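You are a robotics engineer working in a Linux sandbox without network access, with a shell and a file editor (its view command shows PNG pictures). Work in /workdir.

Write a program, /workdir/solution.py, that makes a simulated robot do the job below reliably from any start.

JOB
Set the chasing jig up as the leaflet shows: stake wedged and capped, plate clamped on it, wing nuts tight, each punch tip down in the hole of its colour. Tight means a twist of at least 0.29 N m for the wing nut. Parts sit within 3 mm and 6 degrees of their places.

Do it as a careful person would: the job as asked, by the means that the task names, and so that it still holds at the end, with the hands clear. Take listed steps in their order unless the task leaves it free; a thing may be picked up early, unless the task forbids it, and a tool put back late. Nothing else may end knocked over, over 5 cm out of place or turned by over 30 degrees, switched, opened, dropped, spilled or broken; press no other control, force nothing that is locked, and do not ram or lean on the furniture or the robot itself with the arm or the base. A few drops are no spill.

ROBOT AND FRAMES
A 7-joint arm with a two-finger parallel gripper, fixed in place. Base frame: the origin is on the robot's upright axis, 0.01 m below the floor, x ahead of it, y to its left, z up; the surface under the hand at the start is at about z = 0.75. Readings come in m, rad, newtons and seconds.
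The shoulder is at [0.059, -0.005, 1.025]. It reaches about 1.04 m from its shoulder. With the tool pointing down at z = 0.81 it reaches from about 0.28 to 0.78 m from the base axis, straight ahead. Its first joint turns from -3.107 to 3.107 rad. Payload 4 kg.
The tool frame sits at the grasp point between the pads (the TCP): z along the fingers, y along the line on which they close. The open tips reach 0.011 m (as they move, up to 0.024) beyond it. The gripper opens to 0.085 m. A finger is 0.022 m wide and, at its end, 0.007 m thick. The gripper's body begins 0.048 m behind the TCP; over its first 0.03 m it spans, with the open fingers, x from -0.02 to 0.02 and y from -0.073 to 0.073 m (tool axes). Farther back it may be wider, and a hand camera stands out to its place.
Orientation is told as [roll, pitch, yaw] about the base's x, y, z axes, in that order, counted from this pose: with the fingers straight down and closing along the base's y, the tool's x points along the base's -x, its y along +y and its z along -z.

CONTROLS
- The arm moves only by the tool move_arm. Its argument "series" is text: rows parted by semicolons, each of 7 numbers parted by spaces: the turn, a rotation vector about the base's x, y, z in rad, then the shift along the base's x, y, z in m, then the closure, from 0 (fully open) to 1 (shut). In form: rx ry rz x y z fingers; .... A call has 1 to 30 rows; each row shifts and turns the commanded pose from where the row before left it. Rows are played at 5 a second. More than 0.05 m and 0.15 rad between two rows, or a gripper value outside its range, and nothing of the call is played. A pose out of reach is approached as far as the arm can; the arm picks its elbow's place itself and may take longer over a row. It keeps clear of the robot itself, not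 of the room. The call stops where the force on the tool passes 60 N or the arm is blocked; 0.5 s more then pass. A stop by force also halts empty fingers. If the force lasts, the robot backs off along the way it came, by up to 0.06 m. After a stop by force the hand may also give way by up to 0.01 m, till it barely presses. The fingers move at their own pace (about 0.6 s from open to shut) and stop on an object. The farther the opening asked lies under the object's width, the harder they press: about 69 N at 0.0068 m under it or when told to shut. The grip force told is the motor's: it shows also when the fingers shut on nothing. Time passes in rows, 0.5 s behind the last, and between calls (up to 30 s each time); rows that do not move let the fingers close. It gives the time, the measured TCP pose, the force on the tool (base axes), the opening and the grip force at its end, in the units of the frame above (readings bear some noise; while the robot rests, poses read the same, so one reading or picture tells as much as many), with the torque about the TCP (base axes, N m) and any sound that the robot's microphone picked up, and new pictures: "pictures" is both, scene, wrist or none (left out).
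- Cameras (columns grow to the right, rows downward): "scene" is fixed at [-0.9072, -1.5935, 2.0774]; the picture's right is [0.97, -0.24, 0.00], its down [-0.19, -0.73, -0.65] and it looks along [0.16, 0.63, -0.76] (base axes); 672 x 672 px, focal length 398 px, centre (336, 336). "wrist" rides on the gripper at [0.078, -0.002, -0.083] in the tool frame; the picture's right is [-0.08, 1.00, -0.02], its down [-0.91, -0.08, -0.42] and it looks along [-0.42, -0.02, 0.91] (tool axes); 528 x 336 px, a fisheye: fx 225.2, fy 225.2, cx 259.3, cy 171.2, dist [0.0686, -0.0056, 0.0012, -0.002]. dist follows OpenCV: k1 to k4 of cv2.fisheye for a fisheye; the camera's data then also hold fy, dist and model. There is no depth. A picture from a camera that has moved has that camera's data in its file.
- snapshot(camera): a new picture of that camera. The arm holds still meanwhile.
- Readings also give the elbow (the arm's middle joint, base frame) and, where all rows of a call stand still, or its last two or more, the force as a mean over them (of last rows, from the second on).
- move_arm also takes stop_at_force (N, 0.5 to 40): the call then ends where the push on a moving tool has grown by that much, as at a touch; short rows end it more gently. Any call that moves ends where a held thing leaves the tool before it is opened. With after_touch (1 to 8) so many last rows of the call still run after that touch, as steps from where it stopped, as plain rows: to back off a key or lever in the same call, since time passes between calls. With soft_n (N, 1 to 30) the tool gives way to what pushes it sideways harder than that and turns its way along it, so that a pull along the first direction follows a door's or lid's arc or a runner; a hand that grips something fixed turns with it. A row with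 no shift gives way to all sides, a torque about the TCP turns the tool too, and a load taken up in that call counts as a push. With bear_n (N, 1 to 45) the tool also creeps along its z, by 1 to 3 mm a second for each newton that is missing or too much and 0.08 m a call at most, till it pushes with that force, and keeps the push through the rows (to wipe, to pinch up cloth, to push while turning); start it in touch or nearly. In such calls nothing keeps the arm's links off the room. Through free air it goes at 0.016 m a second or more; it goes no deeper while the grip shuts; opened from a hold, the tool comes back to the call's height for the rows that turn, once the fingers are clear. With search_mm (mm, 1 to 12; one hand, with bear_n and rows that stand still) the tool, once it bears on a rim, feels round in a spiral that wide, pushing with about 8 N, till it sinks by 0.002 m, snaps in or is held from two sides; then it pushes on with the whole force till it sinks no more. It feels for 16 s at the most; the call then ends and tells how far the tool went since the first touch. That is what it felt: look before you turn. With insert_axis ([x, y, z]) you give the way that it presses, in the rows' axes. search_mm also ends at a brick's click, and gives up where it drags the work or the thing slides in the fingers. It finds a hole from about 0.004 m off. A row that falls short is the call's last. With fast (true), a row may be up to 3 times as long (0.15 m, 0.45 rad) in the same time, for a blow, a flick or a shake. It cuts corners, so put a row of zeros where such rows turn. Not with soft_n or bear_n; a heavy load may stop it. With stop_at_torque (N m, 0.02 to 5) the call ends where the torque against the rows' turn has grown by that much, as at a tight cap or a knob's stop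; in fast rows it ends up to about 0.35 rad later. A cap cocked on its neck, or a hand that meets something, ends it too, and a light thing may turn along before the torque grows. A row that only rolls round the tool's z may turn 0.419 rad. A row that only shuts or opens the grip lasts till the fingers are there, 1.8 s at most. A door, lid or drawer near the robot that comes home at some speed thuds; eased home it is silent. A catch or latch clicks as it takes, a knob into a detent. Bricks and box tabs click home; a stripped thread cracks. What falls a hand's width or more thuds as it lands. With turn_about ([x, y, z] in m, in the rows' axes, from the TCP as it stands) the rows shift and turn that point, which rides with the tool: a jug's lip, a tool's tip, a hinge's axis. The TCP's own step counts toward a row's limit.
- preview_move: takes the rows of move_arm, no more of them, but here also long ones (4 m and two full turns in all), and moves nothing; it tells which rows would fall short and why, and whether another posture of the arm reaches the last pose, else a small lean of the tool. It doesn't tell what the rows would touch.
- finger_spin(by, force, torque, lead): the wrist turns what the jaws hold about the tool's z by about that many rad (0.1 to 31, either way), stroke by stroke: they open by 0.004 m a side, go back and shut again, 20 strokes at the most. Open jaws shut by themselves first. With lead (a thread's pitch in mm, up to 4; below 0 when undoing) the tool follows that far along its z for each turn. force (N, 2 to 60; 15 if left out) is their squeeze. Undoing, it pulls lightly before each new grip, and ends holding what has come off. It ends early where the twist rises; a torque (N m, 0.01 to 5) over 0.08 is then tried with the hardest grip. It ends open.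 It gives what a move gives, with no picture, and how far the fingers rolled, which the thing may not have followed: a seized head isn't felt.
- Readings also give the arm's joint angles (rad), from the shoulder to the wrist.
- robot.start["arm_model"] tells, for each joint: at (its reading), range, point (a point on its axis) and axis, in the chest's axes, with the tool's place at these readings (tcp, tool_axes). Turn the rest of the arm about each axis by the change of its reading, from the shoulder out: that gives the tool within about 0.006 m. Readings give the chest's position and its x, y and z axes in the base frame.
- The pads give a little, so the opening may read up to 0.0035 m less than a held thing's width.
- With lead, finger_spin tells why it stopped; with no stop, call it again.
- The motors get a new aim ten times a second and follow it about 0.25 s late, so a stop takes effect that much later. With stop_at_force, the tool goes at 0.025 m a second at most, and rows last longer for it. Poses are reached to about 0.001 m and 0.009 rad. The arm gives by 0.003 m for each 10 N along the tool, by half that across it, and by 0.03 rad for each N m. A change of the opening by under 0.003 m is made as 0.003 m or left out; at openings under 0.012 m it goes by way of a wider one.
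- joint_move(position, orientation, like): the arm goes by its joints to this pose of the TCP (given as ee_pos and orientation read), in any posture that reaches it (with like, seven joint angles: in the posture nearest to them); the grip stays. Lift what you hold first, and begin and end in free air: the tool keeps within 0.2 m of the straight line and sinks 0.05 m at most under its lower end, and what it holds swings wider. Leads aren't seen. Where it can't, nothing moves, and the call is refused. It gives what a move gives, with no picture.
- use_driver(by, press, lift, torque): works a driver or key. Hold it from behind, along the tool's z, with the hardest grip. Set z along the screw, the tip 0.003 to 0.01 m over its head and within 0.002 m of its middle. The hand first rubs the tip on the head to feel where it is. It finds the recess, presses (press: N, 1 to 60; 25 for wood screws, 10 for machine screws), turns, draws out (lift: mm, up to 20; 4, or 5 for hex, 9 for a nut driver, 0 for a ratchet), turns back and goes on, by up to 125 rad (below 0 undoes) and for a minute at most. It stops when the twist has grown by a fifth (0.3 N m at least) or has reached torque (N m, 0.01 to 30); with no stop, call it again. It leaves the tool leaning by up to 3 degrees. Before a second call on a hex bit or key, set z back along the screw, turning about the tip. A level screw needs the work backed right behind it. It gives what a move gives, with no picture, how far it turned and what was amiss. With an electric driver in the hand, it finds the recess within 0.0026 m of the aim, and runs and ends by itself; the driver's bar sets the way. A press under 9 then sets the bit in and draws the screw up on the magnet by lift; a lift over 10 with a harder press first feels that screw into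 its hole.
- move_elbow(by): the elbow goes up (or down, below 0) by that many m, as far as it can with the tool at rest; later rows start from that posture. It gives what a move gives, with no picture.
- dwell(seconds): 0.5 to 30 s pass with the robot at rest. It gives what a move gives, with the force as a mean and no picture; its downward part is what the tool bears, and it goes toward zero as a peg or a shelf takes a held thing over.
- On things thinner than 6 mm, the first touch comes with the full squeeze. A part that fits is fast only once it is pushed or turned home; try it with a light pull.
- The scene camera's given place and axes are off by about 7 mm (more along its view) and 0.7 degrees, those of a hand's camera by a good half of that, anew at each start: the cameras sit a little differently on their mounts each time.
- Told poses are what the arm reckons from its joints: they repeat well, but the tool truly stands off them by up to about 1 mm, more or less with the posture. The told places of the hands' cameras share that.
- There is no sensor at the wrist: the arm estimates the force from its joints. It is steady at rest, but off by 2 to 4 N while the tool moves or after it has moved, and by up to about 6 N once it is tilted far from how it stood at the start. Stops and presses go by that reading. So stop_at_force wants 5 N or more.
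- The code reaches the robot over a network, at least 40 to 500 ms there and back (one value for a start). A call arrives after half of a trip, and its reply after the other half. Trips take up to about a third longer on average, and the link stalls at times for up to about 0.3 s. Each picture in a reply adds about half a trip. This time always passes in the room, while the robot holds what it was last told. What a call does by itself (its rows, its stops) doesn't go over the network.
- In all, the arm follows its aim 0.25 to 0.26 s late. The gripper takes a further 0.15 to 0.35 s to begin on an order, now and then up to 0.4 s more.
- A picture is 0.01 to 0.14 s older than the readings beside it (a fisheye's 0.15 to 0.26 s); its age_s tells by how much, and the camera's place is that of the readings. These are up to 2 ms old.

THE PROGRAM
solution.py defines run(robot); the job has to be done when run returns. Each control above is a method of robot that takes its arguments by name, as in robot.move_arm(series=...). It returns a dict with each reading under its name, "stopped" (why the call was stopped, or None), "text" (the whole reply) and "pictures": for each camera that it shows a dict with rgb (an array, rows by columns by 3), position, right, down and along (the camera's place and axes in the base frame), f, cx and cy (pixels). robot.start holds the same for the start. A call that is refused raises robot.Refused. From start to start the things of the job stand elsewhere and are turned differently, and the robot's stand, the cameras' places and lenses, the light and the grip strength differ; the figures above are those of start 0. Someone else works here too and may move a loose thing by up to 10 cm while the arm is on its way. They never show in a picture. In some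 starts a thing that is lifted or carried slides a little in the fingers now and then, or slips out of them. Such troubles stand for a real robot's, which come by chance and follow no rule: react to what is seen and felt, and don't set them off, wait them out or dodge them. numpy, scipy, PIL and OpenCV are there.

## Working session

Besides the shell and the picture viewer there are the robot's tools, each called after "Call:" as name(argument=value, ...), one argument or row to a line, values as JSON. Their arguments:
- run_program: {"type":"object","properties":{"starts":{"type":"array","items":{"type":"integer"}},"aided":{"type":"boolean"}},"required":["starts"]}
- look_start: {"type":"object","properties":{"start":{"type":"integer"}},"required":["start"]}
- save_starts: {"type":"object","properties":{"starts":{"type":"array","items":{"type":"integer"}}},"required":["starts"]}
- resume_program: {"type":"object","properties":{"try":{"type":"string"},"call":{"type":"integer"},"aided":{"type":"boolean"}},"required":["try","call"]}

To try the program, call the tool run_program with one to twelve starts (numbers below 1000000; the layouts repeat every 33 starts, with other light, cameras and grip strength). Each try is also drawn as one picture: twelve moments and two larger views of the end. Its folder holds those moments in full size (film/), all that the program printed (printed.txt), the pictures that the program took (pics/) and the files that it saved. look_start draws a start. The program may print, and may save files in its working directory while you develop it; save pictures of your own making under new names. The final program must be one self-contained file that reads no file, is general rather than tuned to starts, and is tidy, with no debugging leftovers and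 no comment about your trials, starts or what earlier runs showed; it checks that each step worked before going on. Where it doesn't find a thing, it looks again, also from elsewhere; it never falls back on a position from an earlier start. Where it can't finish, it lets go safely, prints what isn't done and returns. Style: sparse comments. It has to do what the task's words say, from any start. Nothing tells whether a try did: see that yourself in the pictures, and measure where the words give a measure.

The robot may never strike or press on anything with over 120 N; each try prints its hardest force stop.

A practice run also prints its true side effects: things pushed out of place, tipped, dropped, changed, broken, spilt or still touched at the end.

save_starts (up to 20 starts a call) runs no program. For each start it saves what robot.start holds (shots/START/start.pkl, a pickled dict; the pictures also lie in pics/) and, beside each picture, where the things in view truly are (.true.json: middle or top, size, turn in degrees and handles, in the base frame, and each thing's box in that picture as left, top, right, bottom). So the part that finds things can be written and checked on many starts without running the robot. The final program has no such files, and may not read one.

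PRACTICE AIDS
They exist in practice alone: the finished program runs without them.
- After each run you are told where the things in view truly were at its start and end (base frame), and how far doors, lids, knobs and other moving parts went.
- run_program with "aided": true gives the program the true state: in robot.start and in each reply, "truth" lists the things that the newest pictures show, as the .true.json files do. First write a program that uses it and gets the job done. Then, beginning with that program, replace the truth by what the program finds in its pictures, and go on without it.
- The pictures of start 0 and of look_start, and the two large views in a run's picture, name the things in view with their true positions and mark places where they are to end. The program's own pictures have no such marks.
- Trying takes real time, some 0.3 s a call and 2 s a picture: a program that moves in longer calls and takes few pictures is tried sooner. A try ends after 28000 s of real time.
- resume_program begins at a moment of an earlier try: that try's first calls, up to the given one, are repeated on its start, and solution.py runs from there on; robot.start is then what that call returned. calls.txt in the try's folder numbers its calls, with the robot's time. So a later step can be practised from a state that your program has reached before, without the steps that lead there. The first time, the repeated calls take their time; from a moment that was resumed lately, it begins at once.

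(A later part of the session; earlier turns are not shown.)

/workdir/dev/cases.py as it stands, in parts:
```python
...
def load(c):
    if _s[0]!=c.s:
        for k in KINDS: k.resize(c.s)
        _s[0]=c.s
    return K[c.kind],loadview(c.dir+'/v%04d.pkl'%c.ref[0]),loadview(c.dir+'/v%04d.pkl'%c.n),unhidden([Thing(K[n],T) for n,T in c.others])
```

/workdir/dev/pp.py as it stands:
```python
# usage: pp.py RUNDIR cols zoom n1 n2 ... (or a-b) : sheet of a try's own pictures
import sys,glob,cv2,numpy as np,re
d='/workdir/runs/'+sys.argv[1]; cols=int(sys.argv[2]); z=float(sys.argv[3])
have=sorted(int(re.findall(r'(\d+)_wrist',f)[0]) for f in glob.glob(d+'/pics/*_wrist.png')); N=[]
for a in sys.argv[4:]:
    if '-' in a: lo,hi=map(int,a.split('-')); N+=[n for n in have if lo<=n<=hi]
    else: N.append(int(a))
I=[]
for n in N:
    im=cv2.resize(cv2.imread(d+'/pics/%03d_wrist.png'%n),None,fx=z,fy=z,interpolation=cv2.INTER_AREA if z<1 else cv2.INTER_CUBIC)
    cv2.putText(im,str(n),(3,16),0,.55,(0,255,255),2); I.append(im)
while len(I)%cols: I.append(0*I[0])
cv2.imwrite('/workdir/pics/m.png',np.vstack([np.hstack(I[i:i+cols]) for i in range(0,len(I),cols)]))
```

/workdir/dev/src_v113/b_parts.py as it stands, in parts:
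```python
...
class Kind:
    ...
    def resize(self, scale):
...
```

Call:
run_program(
  starts=[3131,3132,3133,3134,3135,3136,3137,3138,3139,3140,3141,3142],
)

```text
start 3131: the program ran to its end; ended at 1800 s after 917 calls; force stops 0; side effects: none; picture: runs/113_start3131/film.png
truly, at the start (base frame, m): round steel stake middle [0.808, -0.227, 0.778], turned 117.0 degrees; pale wedge middle [0.83, -0.002, 0.749], turned 116.0 degrees; leather cap middle [0.851, -0.119, 0.748], turned -147.0 degrees; fish scale plate middle [0.605, -0.005, 0.748], turned -51.0 degrees; clamp dog middle [0.345, -0.179, 0.744], turned -38.0 degrees; clamp dog middle [0.259, -0.5, 0.744], turned 135.0 degrees; clamp dog middle [0.289, -0.402, 0.744], turned 155.0 degrees; red banded punch middle [0.311, -0.595, 0.794], turned 150.0 degrees; yellow banded punch middle [0.438, -0.552, 0.794], turned -64.0 degrees; green banded punch middle [0.396, -0.567, 0.794], turned -137.0 degrees; blue banded punch middle [0.353, -0.581, 0.794], turned 8.0 degrees; wing nut middle [0.185, -0.612, 0.747], turned -173.0 degrees; wing nut middle [0.172, -0.409, 0.747], turned -180.0 degrees; wing nut middle [0.36, -0.49, 0.747], turned 87.0 degrees
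truly, at the end (base frame, m): pale wedge middle [0.451, -0.247, 0.795], turned -138.0 degrees; fish scale plate middle [0.464, -0.26, 0.866], turned -67.0 degrees; clamp dog middle [0.528, -0.335, 0.881], turned -48.0 degrees; clamp dog middle [0.366, -0.281, 0.881], turned -168.0 degrees; clamp dog middle [0.494, -0.168, 0.881], turned 71.0 degrees; red banded punch middle [0.304, -0.331, 0.813], turned 162.0 degrees; yellow banded punch middle [0.335, -0.367, 0.813], turned -53.0 degrees; green banded punch middle [0.367, -0.402, 0.813], turned -151.0 degrees; blue banded punch middle [0.397, -0.437, 0.813], turned 20.0 degrees; wing nut middle [0.365, -0.281, 0.897], turned 83.0 degrees; wing nut middle [0.494, -0.167, 0.897], turned -83.0 degrees; wing nut middle [0.529, -0.336, 0.897], turned 97.0 degrees; stake keeper middle [0.73, -0.156, 0.759], turned -135.0 degrees; punch stand middle [0.374, -0.574, 0.765], turned -161.0 degrees
Wing nut tightened with 0.85 N m.
Wing nut tightened with 0.90 N m.
Wing nut tightened with 0.88 N m.
The chasing jig is set up.

start 3132: the program ran to its end; ended at 1376 s after 731 calls; force stops 0; side effects: none; picture: runs/113_start3132/film.png
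truly, at the start (base frame, m): round steel stake middle [0.305, 0.654, 0.775], turned 67.0 degrees; pale wedge middle [-0.096, 0.755, 0.749], turned -19.0 degrees; leather cap middle [0.057, 0.773, 0.748], turned -29.0 degrees; fish scale plate middle [0.04, 0.593, 0.748], turned 51.0 degrees; clamp dog middle [0.532, 0.219, 0.744], turned -99.0 degrees; clamp dog middle [0.295, 0.204, 0.744], turned 46.0 degrees; clamp dog middle [0.4, 0.306, 0.744], turned 151.0 degrees; red banded punch middle [0.578, 0.344, 0.791], turned 32.0 degrees; yellow banded punch middle [0.646, 0.297, 0.791], turned 105.0 degrees; green banded punch middle [0.612, 0.32, 0.791], turned 103.0 degrees; blue banded punch middle [0.545, 0.367, 0.791], turned 43.0 degrees; wing nut middle [0.694, 0.183, 0.747], turned 58.0 degrees; wing nut middle [0.533, 0.125, 0.747], turned 108.0 degrees; wing nut middle [0.463, 0.129, 0.747], turned -13.0 degrees
truly, at the end (base frame, m): pale wedge middle [0.234, 0.436, 0.791], turned -45.0 degrees; fish scale plate middle [0.245, 0.449, 0.856], turned 22.0 degrees; clamp dog middle [0.269, 0.361, 0.87], turned -75.0 degrees; clamp dog middle [0.159, 0.472, 0.87], turned 165.0 degrees; clamp dog middle [0.31, 0.512, 0.87], turned 45.0 degrees; red banded punch middle [0.318, 0.306, 0.808], turned 48.0 degrees; yellow banded punch middle [0.349, 0.337, 0.808], turned 120.0 degrees; green banded punch middle [0.379, 0.367, 0.808], turned 118.0 degrees; blue banded punch middle [0.41, 0.397, 0.808], turned 58.0 degrees; wing nut middle [0.27, 0.36, 0.884], turned -149.0 degrees; wing nut middle [0.158, 0.472, 0.884], turned 44.0 degrees; wing nut middle [0.311, 0.512, 0.884], turned -153.0 degrees; stake keeper middle [0.171, 0.733, 0.758], turned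 7.0 degrees
Wing nut tightened with 0.61 N m.
Wing nut tightened with 0.85 N m.
Wing nut tightened with 0.63 N m.
The chasing jig is set up.

start 3133: the program ran to its end; ended at 1683 s after 771 calls; force stops 0; side effects: none; picture: runs/113_start3133/film.png
truly, at the start (base frame, m): round steel stake middle [0.549, 0.371, 0.779], turned -120.0 degrees; pale wedge middle [0.035, 0.694, 0.749], turned 139.0 degrees; leather cap middle [0.342, 0.809, 0.747], turned 156.0 degrees; fish scale plate middle [0.127, 0.534, 0.747], turned -29.0 degrees; clamp dog middle [0.401, 0.121, 0.743], turned -140.0 degrees; clamp dog middle [0.671, 0.304, 0.743], turned -56.0 degrees; clamp dog middle [0.63, -0.039, 0.743], turned -74.0 degrees; red banded punch middle [0.566, 0.2, 0.796], turned 18.0 degrees; green banded punch middle [0.603, 0.113, 0.796], turned 116.0 degrees; blue banded punch middle [0.621, 0.07, 0.796], turned -149.0 degrees; wing nut middle [0.473, 0.103, 0.746], turned 3.0 degrees; wing nut middle [0.219, 0.289, 0.746], turned -142.0 degrees; stake keeper middle [0.284, 0.591, 0.759], turned -63.0 degrees
truly, at the end (base frame, m): pale wedge middle [0.327, 0.354, 0.797], turned -54.0 degrees; fish scale plate middle [0.344, 0.366, 0.872], turned -54.0 degrees; clamp dog middle [0.249, 0.409, 0.888], turned 156.0 degrees; clamp dog middle [0.427, 0.427, 0.888], turned 36.0 degrees; clamp dog middle [0.354, 0.264, 0.888], turned -84.0 degrees; red banded punch middle [0.401, 0.192, 0.816], turned 26.0 degrees; yellow banded punch middle [0.441, 0.221, 0.816], turned -71.0 degrees; green banded punch middle [0.481, 0.25, 0.816], turned 169.0 degrees; blue banded punch middle [0.52, 0.279, 0.816], turned -130.0 degrees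; wing nut middle [0.354, 0.262, 0.904], turned 165.0 degrees; wing nut middle [0.247, 0.409, 0.904], turned 13.0 degrees; wing nut middle [0.428, 0.428, 0.904], turned 179.0 degrees; stake keeper middle [0.284, 0.591, 0.759], turned -63.0 degrees
Wing nut tightened with 0.56 N m.
Wing nut tightened with 0.67 N m.
Wing nut tightened with 0.78 N m.
The chasing jig is set up.

start 3134: the program ran to its end; ended at 1815 s after 845 calls; force stops 0; side effects: none; picture: runs/113_start3134/film.png
truly, at the start (base frame, m): round steel stake middle [0.681, 0.113, 0.772], turned -110.0 degrees; pale wedge middle [0.667, 0.259, 0.744], turned 53.0 degrees; leather cap middle [0.513, 0.39, 0.742], turned 118.0 degrees; fish scale plate middle [0.438, 0.237, 0.743], turned -34.0 degrees; clamp dog middle [0.321, -0.524, 0.738], turned -102.0 degrees; clamp dog middle [0.461, -0.534, 0.738], turned -169.0 degrees; clamp dog middle [0.529, -0.258, 0.738], turned 52.0 degrees; red banded punch middle [0.375, -0.444, 0.789], turned 0.0 degrees; yellow banded punch middle [0.396, -0.405, 0.789], turned -28.0 degrees; green banded punch middle [0.417, -0.366, 0.789], turned 23.0 degrees; blue banded punch middle [0.437, -0.327, 0.789], turned -39.0 degrees; wing nut middle [0.201, -0.381, 0.741], turned -99.0 degrees; wing nut middle [0.315, 0.023, 0.741], turned 12.0 degrees; wing nut middle [0.4, -0.233, 0.741], turned -9.0 degrees
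truly, at the end (base frame, m): pale wedge middle [0.436, -0.011, 0.789], turned -102.0 degrees; fish scale plate middle [0.455, -0.014, 0.859], turned -60.0 degrees; clamp dog middle [0.425, 0.077, 0.874], turned 108.0 degrees; clamp dog middle [0.39, -0.088, 0.874], turned -131.0 degrees; clamp dog middle [0.55, -0.035, 0.874], turned -12.0 degrees; red banded punch middle [0.37, -0.165, 0.807], turned 19.0 degrees; yellow banded punch middle [0.415, -0.173, 0.807], turned 35.0 degrees; green banded punch middle [0.461, -0.184, 0.807], turned 92.0 degrees; blue banded punch middle [0.506, -0.192, 0.807], turned -26.0 degrees; wing nut middle [0.389, -0.088, 0.889], turned 78.0 degrees; wing nut middle [0.424, 0.078, 0.889], turned -77.0 degrees; wing nut middle [0.551, -0.035, 0.889], turned -90.0 degrees; stake keeper middle [0.594, 0.158, 0.753], turned -144.0 degrees; punch stand middle [0.406, -0.386, 0.759], turned -118.0 degrees
Wing nut tightened with 0.77 N m.
Wing nut tightened with 0.65 N m.
Wing nut tightened with 0.80 N m.
The chasing jig is set up.

start 3135: the program ran to its end; ended at 1386 s after 739 calls; force stops 0; side effects: none; picture: runs/113_start3135/film.png
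truly, at the start (base frame, m): round steel stake middle [0.741, 0.08, 0.787], turned -8.0 degrees; pale wedge middle [0.467, 0.467, 0.76], turned -87.0 degrees; leather cap middle [0.704, 0.431, 0.759], turned -22.0 degrees; fish scale plate middle [0.453, 0.256, 0.759], turned 124.0 degrees; clamp dog middle [0.585, -0.265, 0.755], turned 131.0 degrees; clamp dog middle [0.755, -0.417, 0.755], turned -31.0 degrees; clamp dog middle [0.449, -0.184, 0.755], turned 23.0 degrees; red banded punch middle [0.671, -0.203, 0.803], turned 127.0 degrees; yellow banded punch middle [0.674, -0.287, 0.803], turned -173.0 degrees; green banded punch middle [0.672, -0.245, 0.803], turned 160.0 degrees; blue banded punch middle [0.675, -0.33, 0.803], turned 32.0 degrees; wing nut middle [0.433, -0.084, 0.758], turned -123.0 degrees; wing nut middle [0.565, -0.439, 0.758], turned 156.0 degrees; wing nut middle [0.531, -0.355, 0.758], turned 16.0 degrees
truly, at the end (base frame, m): pale wedge middle [0.554, 0.03, 0.804], turned -88.0 degrees; fish scale plate middle [0.571, 0.032, 0.87], turned 97.0 degrees; clamp dog middle [0.522, 0.11, 0.885], turned 122.0 degrees; clamp dog middle [0.529, -0.051, 0.885], turned -117.0 degrees; clamp dog middle [0.665, 0.035, 0.885], turned 2.0 degrees; red banded punch middle [0.528, -0.128, 0.82], turned 130.0 degrees; yellow banded punch middle [0.573, -0.125, 0.82], turned -109.0 degrees; green banded punch middle [0.616, -0.123, 0.82], turned 162.0 degrees; blue banded punch middle [0.661, -0.122, 0.82], turned 49.0 degrees; wing nut middle [0.666, 0.035, 0.9], turned 124.0 degrees; wing nut middle [0.528, -0.052, 0.9], turned 114.0 degrees; wing nut middle [0.521, 0.111, 0.9], turned -51.0 degrees; stake keeper middle [0.624, 0.296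, 0.769], turned -63.0 degrees; punch stand middle [0.673, -0.266, 0.775], turned -88.0 degrees
Wing nut tightened with 0.85 N m.
Wing nut tightened with 0.64 N m.
Wing nut tightened with 0.69 N m.
The chasing jig is set up.

start 3136: the program ran to its end; ended at 1519 s after 788 calls; force stops 0; side effects: none; picture: runs/113_start3136/film.png
truly, at the start (base frame, m): round steel stake middle [0.479, 0.55, 0.78], turned -40.0 degrees; pale wedge middle [0.284, 0.725, 0.753], turned 74.0 degrees; leather cap middle [0.075, 0.672, 0.751], turned 110.0 degrees; fish scale plate middle [0.181, 0.516, 0.752], turned 113.0 degrees; clamp dog middle [0.521, -0.011, 0.748], turned -169.0 degrees; clamp dog middle [0.628, -0.033, 0.748], turned 28.0 degrees; clamp dog middle [0.6, 0.12, 0.748], turned -87.0 degrees; red banded punch middle [0.72, 0.108, 0.796], turned -13.0 degrees; yellow banded punch middle [0.675, 0.178, 0.796], turned -138.0 degrees; green banded punch middle [0.697, 0.143, 0.796], turned -20.0 degrees; blue banded punch middle [0.652, 0.214, 0.796], turned 7.0 degrees; wing nut middle [0.862, 0.11, 0.75], turned -87.0 degrees; wing nut middle [0.553, 0.065, 0.75], turned 147.0 degrees
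truly, at the end (base frame, m): fish scale plate middle [0.403, 0.344, 0.863], turned 79.0 degrees; clamp dog middle [0.316, 0.374, 0.877], turned 161.0 degrees; clamp dog middle [0.42, 0.253, 0.877], turned -80.0 degrees; clamp dog middle [0.472, 0.404, 0.877], turned 41.0 degrees; red banded punch middle [0.467, 0.193, 0.813], turned -1.0 degrees; yellow banded punch middle [0.501, 0.221, 0.813], turned -125.0 degrees; green banded punch middle [0.533, 0.25, 0.813], turned -18.0 degrees; blue banded punch middle [0.567, 0.278, 0.813], turned 20.0 degrees; wing nut middle [0.474, 0.405, 0.892], turned 99.0 degrees; wing nut middle [0.42, 0.251, 0.892], turned -91.0 degrees; wing nut middle [0.314, 0.375, 0.892], turned 104.0 degrees; stake keeper middle [0.375, 0.581, 0.762], turned -79.0 degrees; punch stand middle [0.686, 0.161, 0.768], turned -57.0 degrees
Wing nut tightened with 0.77 N m.
Wing nut tightened with 0.76 N m.
Wing nut tightened with 0.67 N m.
The chasing jig is set up.

start 3137: the program ran to its end; ended at 1457 s after 769 calls; force stops 0; side effects: none; picture: runs/113_start3137/film.png
truly, at the start (base frame, m): round steel stake middle [0.74, 0.512, 0.771], turned -143.0 degrees; pale wedge middle [0.407, 0.619, 0.743], turned -53.0 degrees; leather cap middle [0.621, 0.495, 0.742], turned -31.0 degrees; fish scale plate middle [0.386, 0.42, 0.742], turned -163.0 degrees; clamp dog middle [0.328, 0.125, 0.738], turned -61.0 degrees; clamp dog middle [0.72, -0.015, 0.738], turned 45.0 degrees; clamp dog middle [0.412, -0.055, 0.738], turned -162.0 degrees; red banded punch middle [0.556, -0.128, 0.786], turned 15.0 degrees; yellow banded punch middle [0.602, -0.199, 0.786], turned -47.0 degrees; green banded punch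 middle [0.579, -0.163, 0.786], turned -105.0 degrees; blue banded punch middle [0.533, -0.092, 0.786], turned -106.0 degrees; wing nut middle [0.576, -0.303, 0.741], turned -147.0 degrees; wing nut middle [0.501, -0.223, 0.741], turned 107.0 degrees; wing nut middle [0.756, -0.128, 0.741], turned -105.0 degrees
truly, at the end (base frame, m): fish scale plate middle [0.494, 0.163, 0.854], turned 173.0 degrees; clamp dog middle [0.437, 0.235, 0.868], turned 127.0 degrees; clamp dog middle [0.587, 0.174, 0.868], turned 8.0 degrees; clamp dog middle [0.46, 0.076, 0.868], turned -113.0 degrees; red banded punch middle [0.466, -0.001, 0.804], turned 25.0 degrees; yellow banded punch middle [0.509, 0.004, 0.804], turned -25.0 degrees; green banded punch middle [0.554, 0.011, 0.804], turned -83.0 degrees; blue banded punch middle [0.598, 0.017, 0.804], turned -100.0 degrees; wing nut middle [0.459, 0.074, 0.883], turned -49.0 degrees; wing nut middle [0.437, 0.236, 0.883], turned -47.0 degrees; wing nut middle [0.588, 0.174, 0.883], turned -63.0 degrees; stake keeper middle [0.621, 0.362, 0.753], turned -38.0 degrees; punch stand middle [0.567, -0.145, 0.758], turned -57.0 degrees; leaflet middle [0.829, 0.216, 0.858], turned -82.0 degrees
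Wing nut tightened with 0.81 N m.
Wing nut tightened with 0.83 N m.
Wing nut tightened with 0.62 N m.
The chasing jig is set up.

start 3138: the program ran to its end; ended at 1739 s after 777 calls; force stops 0; side effects: none; picture: runs/113_start3138/film.png
truly, at the start (base frame, m): round steel stake middle [0.29, 0.79, 0.773], turned -105.0 degrees; pale wedge middle [-0.003, 0.619, 0.744], turned -30.0 degrees; leather cap middle [-0.046, 0.682, 0.743], turned -77.0 degrees; fish scale plate middle [0.093, 0.487, 0.743], turned 122.0 degrees; clamp dog middle [0.556, 0.093, 0.739], turned -113.0 degrees; clamp dog middle [0.632, 0.329, 0.739], turned -33.0 degrees; clamp dog middle [0.54, -0.017, 0.739], turned 21.0 degrees; red banded punch middle [0.623, 0.184, 0.79], turned -175.0 degrees; yellow banded punch middle [0.558, 0.248, 0.79], turned 27.0 degrees; green banded punch middle [0.525, 0.28, 0.79], turned -68.0 degrees; blue banded punch middle [0.59, 0.216, 0.79], turned 40.0 degrees; wing nut middle [0.333, 0.107, 0.742], turned 140.0 degrees; wing nut middle [0.694, 0.229, 0.742], turned -6.0 degrees; stake keeper middle [0.268, 0.603, 0.754], turned -47.0 degrees
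truly, at the end (base frame, m): pale wedge middle [0.287, 0.362, 0.791], turned -44.0 degrees; fish scale plate middle [0.301, 0.375, 0.863], turned 78.0 degrees; clamp dog middle [0.204, 0.399, 0.879], turned 166.0 degrees; clamp dog middle [0.37, 0.447, 0.879], turned 46.0 degrees; clamp dog middle [0.328, 0.28, 0.879], turned -74.0 degrees; red banded punch middle [0.384, 0.219, 0.809], turned -156.0 degrees; yellow banded punch middle [0.417, 0.253, 0.809], turned 72.0 degrees; green banded punch middle [0.451, 0.287, 0.809], turned -68.0 degrees; blue banded punch middle [0.485, 0.321, 0.809], turned 56.0 degrees; wing nut middle [0.372, 0.448, 0.895], turned -161.0 degrees; wing nut middle [0.202, 0.4, 0.895], turned -127.0 degrees; wing nut middle [0.328, 0.278, 0.895], turned -143.0 degrees; stake keeper middle [0.268, 0.603, 0.754], turned -47.0 degrees; leaflet middle [0.551, 0.621, 0.859], turned -37.0 degrees; punch stand middle [0.574, 0.232, 0.76], turned -44.0 degrees
Wing nut tightened with 1.14 N m.
Wing nut tightened with 0.71 N m.
Wing nut tightened with 0.74 N m.
The chasing jig is set up.

start 3139: the program ran to its end; ended at 1803 s after 939 calls; force stops 0; side effects: none; picture: runs/113_start3139/film.png
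truly, at the start (base frame, m): round steel stake middle [0.642, 0.143, 0.778], turned 40.0 degrees; pale wedge middle [0.564, 0.533, 0.751], turned 111.0 degrees; leather cap middle [0.713, 0.476, 0.75], turned 64.0 degrees; fish scale plate middle [0.392, 0.344, 0.75], turned -87.0 degrees; clamp dog middle [0.391, -0.248, 0.746], turned -92.0 degrees; clamp dog middle [0.444, -0.419, 0.746], turned 107.0 degrees; clamp dog middle [0.429, -0.324, 0.746], turned -168.0 degrees; red banded punch middle [0.486, -0.24, 0.794], turned 153.0 degrees; yellow banded punch middle [0.485, -0.197, 0.794], turned -121.0 degrees; green banded punch middle [0.484, -0.111, 0.794], turned -101.0 degrees; blue banded punch middle [0.485, -0.154, 0.794], turned -74.0 degrees; wing nut middle [0.351, -0.173, 0.749], turned -106.0 degrees; wing nut middle [0.579, -0.271, 0.749], turned -178.0 degrees; stake keeper middle [0.596, 0.322, 0.76], turned -123.0 degrees; leaflet middle [0.856, 0.182, 0.865], turned -86.0 degrees
truly, at the end (base frame, m): fish scale plate middle [0.461, 0.122, 0.863], turned -115.0 degrees; clamp dog middle [0.554, 0.127, 0.877], turned 3.0 degrees; clamp dog middle [0.419, 0.039, 0.877], turned -117.0 degrees; clamp dog middle [0.41, 0.201, 0.877], turned 122.0 degrees; red banded punch middle [0.419, -0.039, 0.812], turned 170.0 degrees; yellow banded punch middle [0.464, -0.037, 0.812], turned -58.0 degrees; green banded punch middle [0.508, -0.034, 0.812], turned -39.0 degrees; blue banded punch middle [0.552, -0.032, 0.812], turned -56.0 degrees; wing nut middle [0.41, 0.202, 0.892], turned 31.0 degrees; wing nut middle [0.556, 0.127, 0.892], turned -156.0 degrees; wing nut middle [0.418, 0.037, 0.892], turned 8.0 degrees; punch stand middle [0.485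, -0.175, 0.766], turned -89.0 degrees; stake keeper middle [0.596, 0.322, 0.76], turned -123.0 degrees
Wing nut tightened with 0.75 N m.
Wing nut tightened with 0.89 N m.
Wing nut tightened with 0.62 N m.
The chasing jig is set up.

start 3140: the program ran to its end; ended at 1848 s after 834 calls; force stops 0; side effects: none; picture: runs/113_start3140/film.png
truly, at the start (base frame, m): round steel stake middle [0.671, 0.032, 0.787], turned -174.0 degrees; pale wedge middle [0.545, 0.388, 0.758], turned 12.0 degrees; leather cap middle [0.475, 0.321, 0.757], turned 59.0 degrees; fish scale plate middle [0.686, 0.311, 0.757], turned 123.0 degrees; clamp dog middle [0.352, -0.507, 0.752], turned -13.0 degrees; clamp dog middle [0.238, -0.485, 0.752], turned -17.0 degrees; clamp dog middle [0.554, -0.373, 0.752], turned 75.0 degrees; red banded punch middle [0.423, -0.326, 0.803], turned 160.0 degrees; yellow banded punch middle [0.416, -0.37, 0.803], turned -105.0 degrees; green banded punch middle [0.409, -0.414, 0.803], turned 89.0 degrees; blue banded punch middle [0.431, -0.281, 0.803], turned 100.0 degrees; wing nut middle [0.179, -0.401, 0.756], turned 170.0 degrees; wing nut middle [0.35, -0.246, 0.756], turned -91.0 degrees; wing nut middle [0.311, -0.317, 0.756], turned 52.0 degrees; punch stand middle [0.42, -0.348, 0.774], turned -99.0 degrees
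truly, at the end (base frame, m): pale wedge middle [0.429, -0.036, 0.804], turned -105.0 degrees; fish scale plate middle [0.447, -0.04, 0.875], turned 139.0 degrees; clamp dog middle [0.421, 0.054, 0.89], turned 106.0 degrees; clamp dog middle [0.378, -0.112, 0.89], turned -134.0 degrees; clamp dog middle [0.542, -0.066, 0.89], turned -14.0 degrees; red banded punch middle [0.355, -0.19, 0.822], turned 176.0 degrees; yellow banded punch middle [0.4, -0.201, 0.822], turned -75.0 degrees; green banded punch middle [0.446, -0.212, 0.822], turned 103.0 degrees; blue banded punch middle [0.491, -0.224, 0.822], turned 103.0 degrees; wing nut middle [0.377, -0.113, 0.906], turned -41.0 degrees; wing nut middle [0.544, -0.066, 0.906], turned -26.0 degrees; wing nut middle [0.42, 0.055, 0.906], turned 169.0 degrees; stake keeper middle [0.569, 0.13, 0.768], turned -78.0 degrees; leaflet middle [0.795, -0.135, 0.89], turned -105.0 degrees; punch stand middle [0.42, -0.348, 0.774], turned -99.0 degrees
Wing nut tightened with 0.52 N m.
Wing nut tightened with 0.78 N m.
Wing nut tightened with 0.71 N m.
The chasing jig is set up.

start 3141: the program ran to its end; ended at 1734 s after 853 calls; force stops 0; side effects: none; picture: runs/113_start3141/film.png
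truly, at the start (base frame, m): round steel stake middle [0.58, 0.653, 0.774], turned -74.0 degrees; pale wedge middle [0.252, 0.717, 0.747], turned 116.0 degrees; leather cap middle [0.655, 0.295, 0.746], turned 89.0 degrees; fish scale plate middle [0.337, 0.498, 0.746], turned 169.0 degrees; clamp dog middle [0.524, 0.048, 0.742], turned 55.0 degrees; clamp dog middle [0.426, 0.006, 0.742], turned -93.0 degrees; clamp dog middle [0.631, -0.127, 0.742], turned 88.0 degrees; red banded punch middle [0.685, 0.01, 0.79], turned -101.0 degrees; yellow banded punch middle [0.69, 0.052, 0.79], turned -55.0 degrees; green banded punch middle [0.695, 0.094, 0.79], turned 66.0 degrees; blue banded punch middle [0.7, 0.135, 0.79], turned 91.0 degrees; wing nut middle [0.302, 0.187, 0.745], turned -73.0 degrees; wing nut middle [0.584, 0.082, 0.745], turned 5.0 degrees; wing nut middle [0.511, -0.173, 0.745], turned 62.0 degrees
truly, at the end (base frame, m): pale wedge middle [0.448, 0.26, 0.79], turned -79.0 degrees; fish scale plate middle [0.466, 0.263, 0.857], turned 150.0 degrees; clamp dog middle [0.555, 0.281, 0.871], turned 12.0 degrees; clamp dog middle [0.404, 0.333, 0.871], turned 131.0 degrees; clamp dog middle [0.436, 0.176, 0.871], turned -109.0 degrees; red banded punch middle [0.447, 0.101, 0.807], turned -92.0 degrees; yellow banded punch middle [0.491, 0.11, 0.807], turned -43.0 degrees; green banded punch middle [0.534, 0.119, 0.807], turned 75.0 degrees; blue banded punch middle [0.577, 0.128, 0.807], turned 98.0 degrees; wing nut middle [0.404, 0.333, 0.885], turned -171.0 degrees; wing nut middle [0.557, 0.282, 0.885], turned 164.0 degrees; wing nut middle [0.436, 0.175, 0.885], turned 176.0 degrees; punch stand middle [0.693, 0.073, 0.762], turned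 -97.0 degrees; stake keeper middle [0.597, 0.51, 0.756], turned -71.0 degrees
Wing nut tightened with 1.01 N m.
Wing nut tightened with 0.75 N m.
Wing nut tightened with 0.63 N m.
The chasing jig is set up.

start 3142: the program ran to its end; ended at 1667 s after 789 calls; force stops 0; side effects: none; picture: runs/113_start3142/film.png
truly, at the start (base frame, m): round steel stake middle [0.347, 0.692, 0.774], turned -51.0 degrees; pale wedge middle [0.054, 0.598, 0.745], turned 134.0 degrees; leather cap middle [0.146, 0.696, 0.744], turned -23.0 degrees; fish scale plate middle [0.196, 0.46, 0.744], turned -21.0 degrees; clamp dog middle [0.225, 0.251, 0.739], turned 96.0 degrees; clamp dog middle [0.5, 0.058, 0.739], turned 14.0 degrees; clamp dog middle [0.546, -0.19, 0.739], turned -116.0 degrees; red banded punch middle [0.663, 0.033, 0.792], turned -158.0 degrees; yellow banded punch middle [0.691, -0.004, 0.792], turned 76.0 degrees; green banded punch middle [0.608, 0.107, 0.792], turned 170.0 degrees; blue banded punch middle [0.635, 0.07, 0.792], turned 178.0 degrees; wing nut middle [0.388, -0.001, 0.742], turned 148.0 degrees; wing nut middle [0.338, 0.094, 0.742], turned 141.0 degrees; wing nut middle [0.681, -0.076, 0.742], turned 32.0 degrees; punch stand middle [0.649, 0.051, 0.761], turned -53.0 degrees; leaflet middle [0.627, 0.46, 0.868], turned -45.0 degrees
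truly, at the end (base frame, m): pale wedge middle [0.35, 0.287, 0.792], turned -54.0 degrees; fish scale plate middle [0.367, 0.297, 0.865], turned -45.0 degrees; clamp dog middle [0.448, 0.357, 0.881], turned 36.0 degrees; clamp dog middle [0.273, 0.341, 0.881], turned 156.0 degrees; clamp dog middle [0.376, 0.197, 0.881], turned -84.0 degrees; red banded punch middle [0.421, 0.127, 0.811], turned -140.0 degrees; yellow banded punch middle [0.461, 0.156, 0.811], turned 96.0 degrees; green banded punch middle [0.5, 0.184, 0.811], turned -157.0 degrees; blue banded punch middle [0.538, 0.212, 0.811], turned -163.0 degrees; wing nut middle [0.272, 0.341, 0.897], turned 40.0 degrees; wing nut middle [0.45, 0.358, 0.897], turned -148.0 degrees; wing nut middle [0.376, 0.196, 0.897], turned -160.0 degrees; leaflet middle [0.627, 0.46, 0.868], turned -45.0 degrees; stake keeper middle [0.313, 0.582, 0.755], turned -52.0 degrees; punch stand middle [0.649, 0.051, 0.761], turned -53.0 degrees
Wing nut tightened with 0.92 N m.
Wing nut tightened with 0.78 N m.
Wing nut tightened with 0.73 N m.
The chasing jig is set up.
```

```bash
cd /workdir && cmp solution.py dev/final_113.py && cmp solution.py runs/113_start3142/solution.py && echo same && python3 - <<'E'
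import glob,cv2,numpy as np,json
I=[]
for d in sorted(glob.glob('runs/113_*')):
    F=sorted(glob.glob(d+'/pics/*_wrist.png'),key=lambda f:int(f.split('/')[-1].split('_')[0]))
    im=cv2.imread(F[-1]); cv2.putText(im,d[-4:],(3,18),0,.6,(0,255,255),2); I.append(im)
    print(d[-4:],len(F),end='; ')
cv2.imwrite('pics/ends113.png',np.vstack([np.hstack(I[i:i+3]) for i in range(0,12,3)]))
E
grep -nE "open\(|log\(|pickle|#D|truth|import " solution.py; python3 -m pyflakes solution.py 2>&1 | head
```

```text
same
3131 159; 3132 122; 3133 121; 3134 133; 3135 117; 3136 129; 3137 130; 3138 118; 3139 159; 3140 130; 3141 157; 3142 127; 6:import collections
7:import contextlib
8:import copy
9:import functools
10:import itertools
12:import cv2
13:import numpy as np
14:from scipy import ndimage
15:from scipy.optimize import linear_sum_assignment
16:from scipy.spatial import ConvexHull
17:from scipy.spatial.transform import Rotation
369:    logs = np.log(np.asarray(rgb, np.float32) + 4)
375:    image = cv2.GaussianBlur(np.dstack([np.log(rgb[..., 1] + 4), 2 * chroma(rgb)]), (0, 0), 0.7)
470:        tint, light = norm(chroma(rgb) - self.optics.green), np.log(rgb[..., 1] + 4)
599:    light = np.log(cv2.GaussianBlur(sample(view.rgb, uv).max(axis=2), (0, 0), 1.2) + 10)
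python3.13: No module named pyflakes
```

View /workdir/pics/ends113.png

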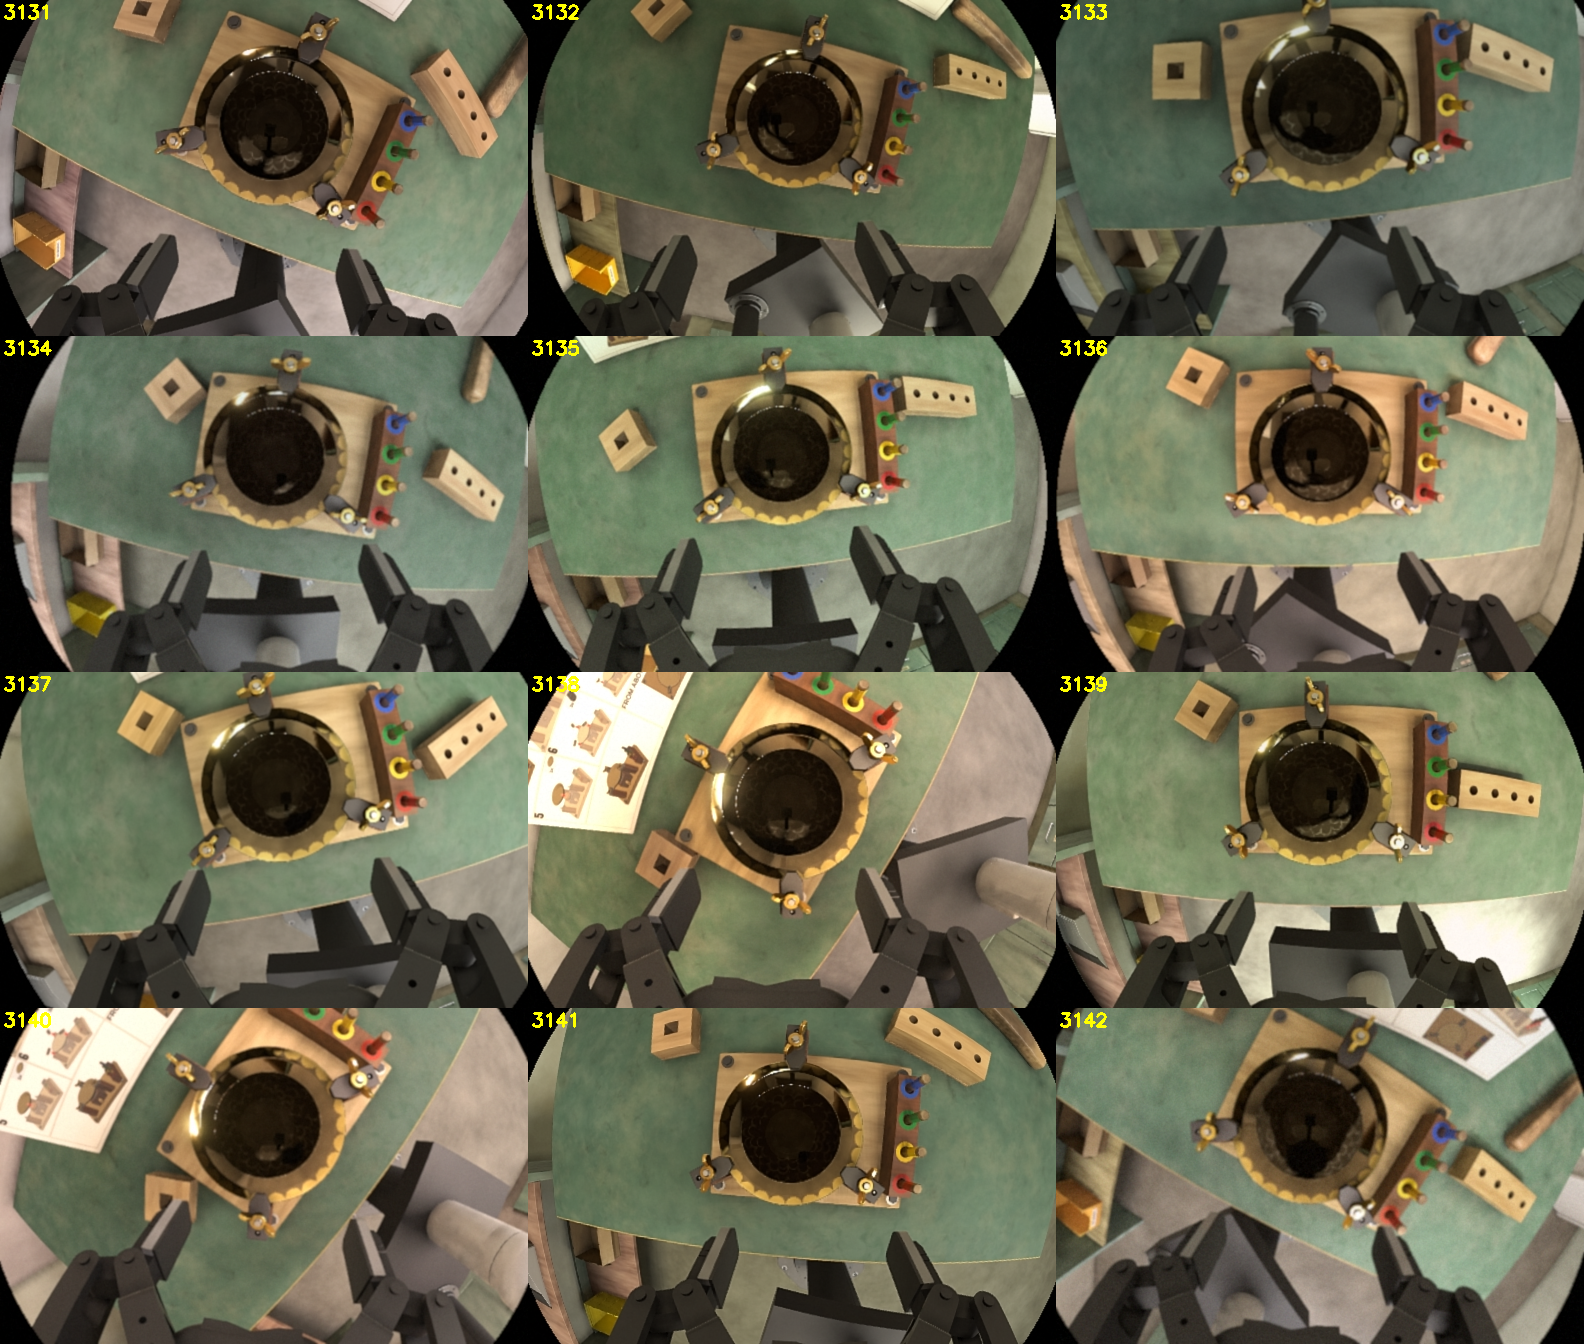

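```bash
cd /workdir && python3 - <<'E'
import glob,cv2,numpy as np,json
Z={3131:.739,3132:.739,3133:.738,3134:.733,3135:.750,3136:.743,3137:.733,3138:.734,3139:.741,3140:.747,3141:.737,3142:.734}
I=[]
for s,z in Z.items():
    d='runs/113_start%d'%s
    F=sorted(glob.glob(d+'/pics/*_wrist.json'),key=lambda f:int(f.split('/')[-1].split('_')[0]))
    last=-9; ev=[]
    for i,f in enumerate(F):
        if i<17 or i>=len(F)-1: continue
        j=json.load(open(f)); a=np.radians(12); ray=np.cos(a)*np.array(j['along'])-np.sin(a)*np.array(j['down'])
        dist=(j['position'][2]-z)/-ray[2]
        if ray[2]<-.985 and abs(dist-.27)<.003:
            if i-last>5:
                ev.append(f.split('/')[-1][:-11])
                for g in (F[i-1],f):
                    im=cv2.resize(cv2.imread(g[:-4]+'png'),None,fx=.5,fy=.5,interpolation=cv2.INTER_AREA)
                    cv2.putText(im,'%d:%s'%(s,g.split('/')[-1][:-11]),(3,14),0,.45,(0,255,255),1); I.append(im)
            last=i
    print(s,ev)
while len(I)%6: I.append(0*I[0])
cv2.imwrite('pics/searches113.png',np.vstack([np.hstack(I[i:i+6]) for i in range(0,len(I),6)]))
E
```

```text
3131 []
3132 []
3133 []
3134 []
3135 []
3136 []
3137 []
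3138 []
3139 ['338']
3140 ['317']
3141 ['433', '446', '626']
3142 []
```

View /workdir/pics/searches113.png

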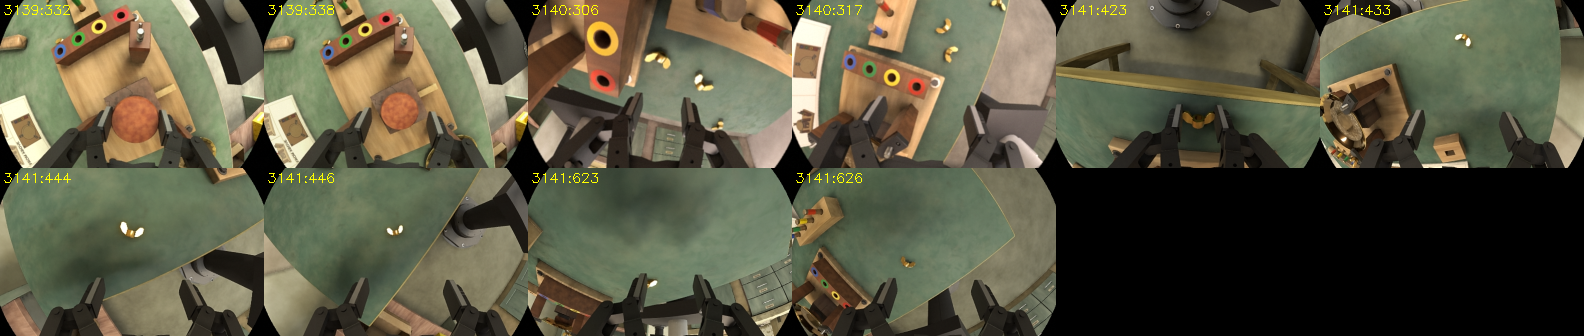

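```bash
cd /workdir && python3 dev/pp.py 113_start3131 12 0.31 45-1100 && cp pics/m.png pics/s3131.png && python3 dev/pp.py 113_start3139 12 0.31 45-1100 && cp pics/m.png pics/s3139.png
```

```text
(no output)
```

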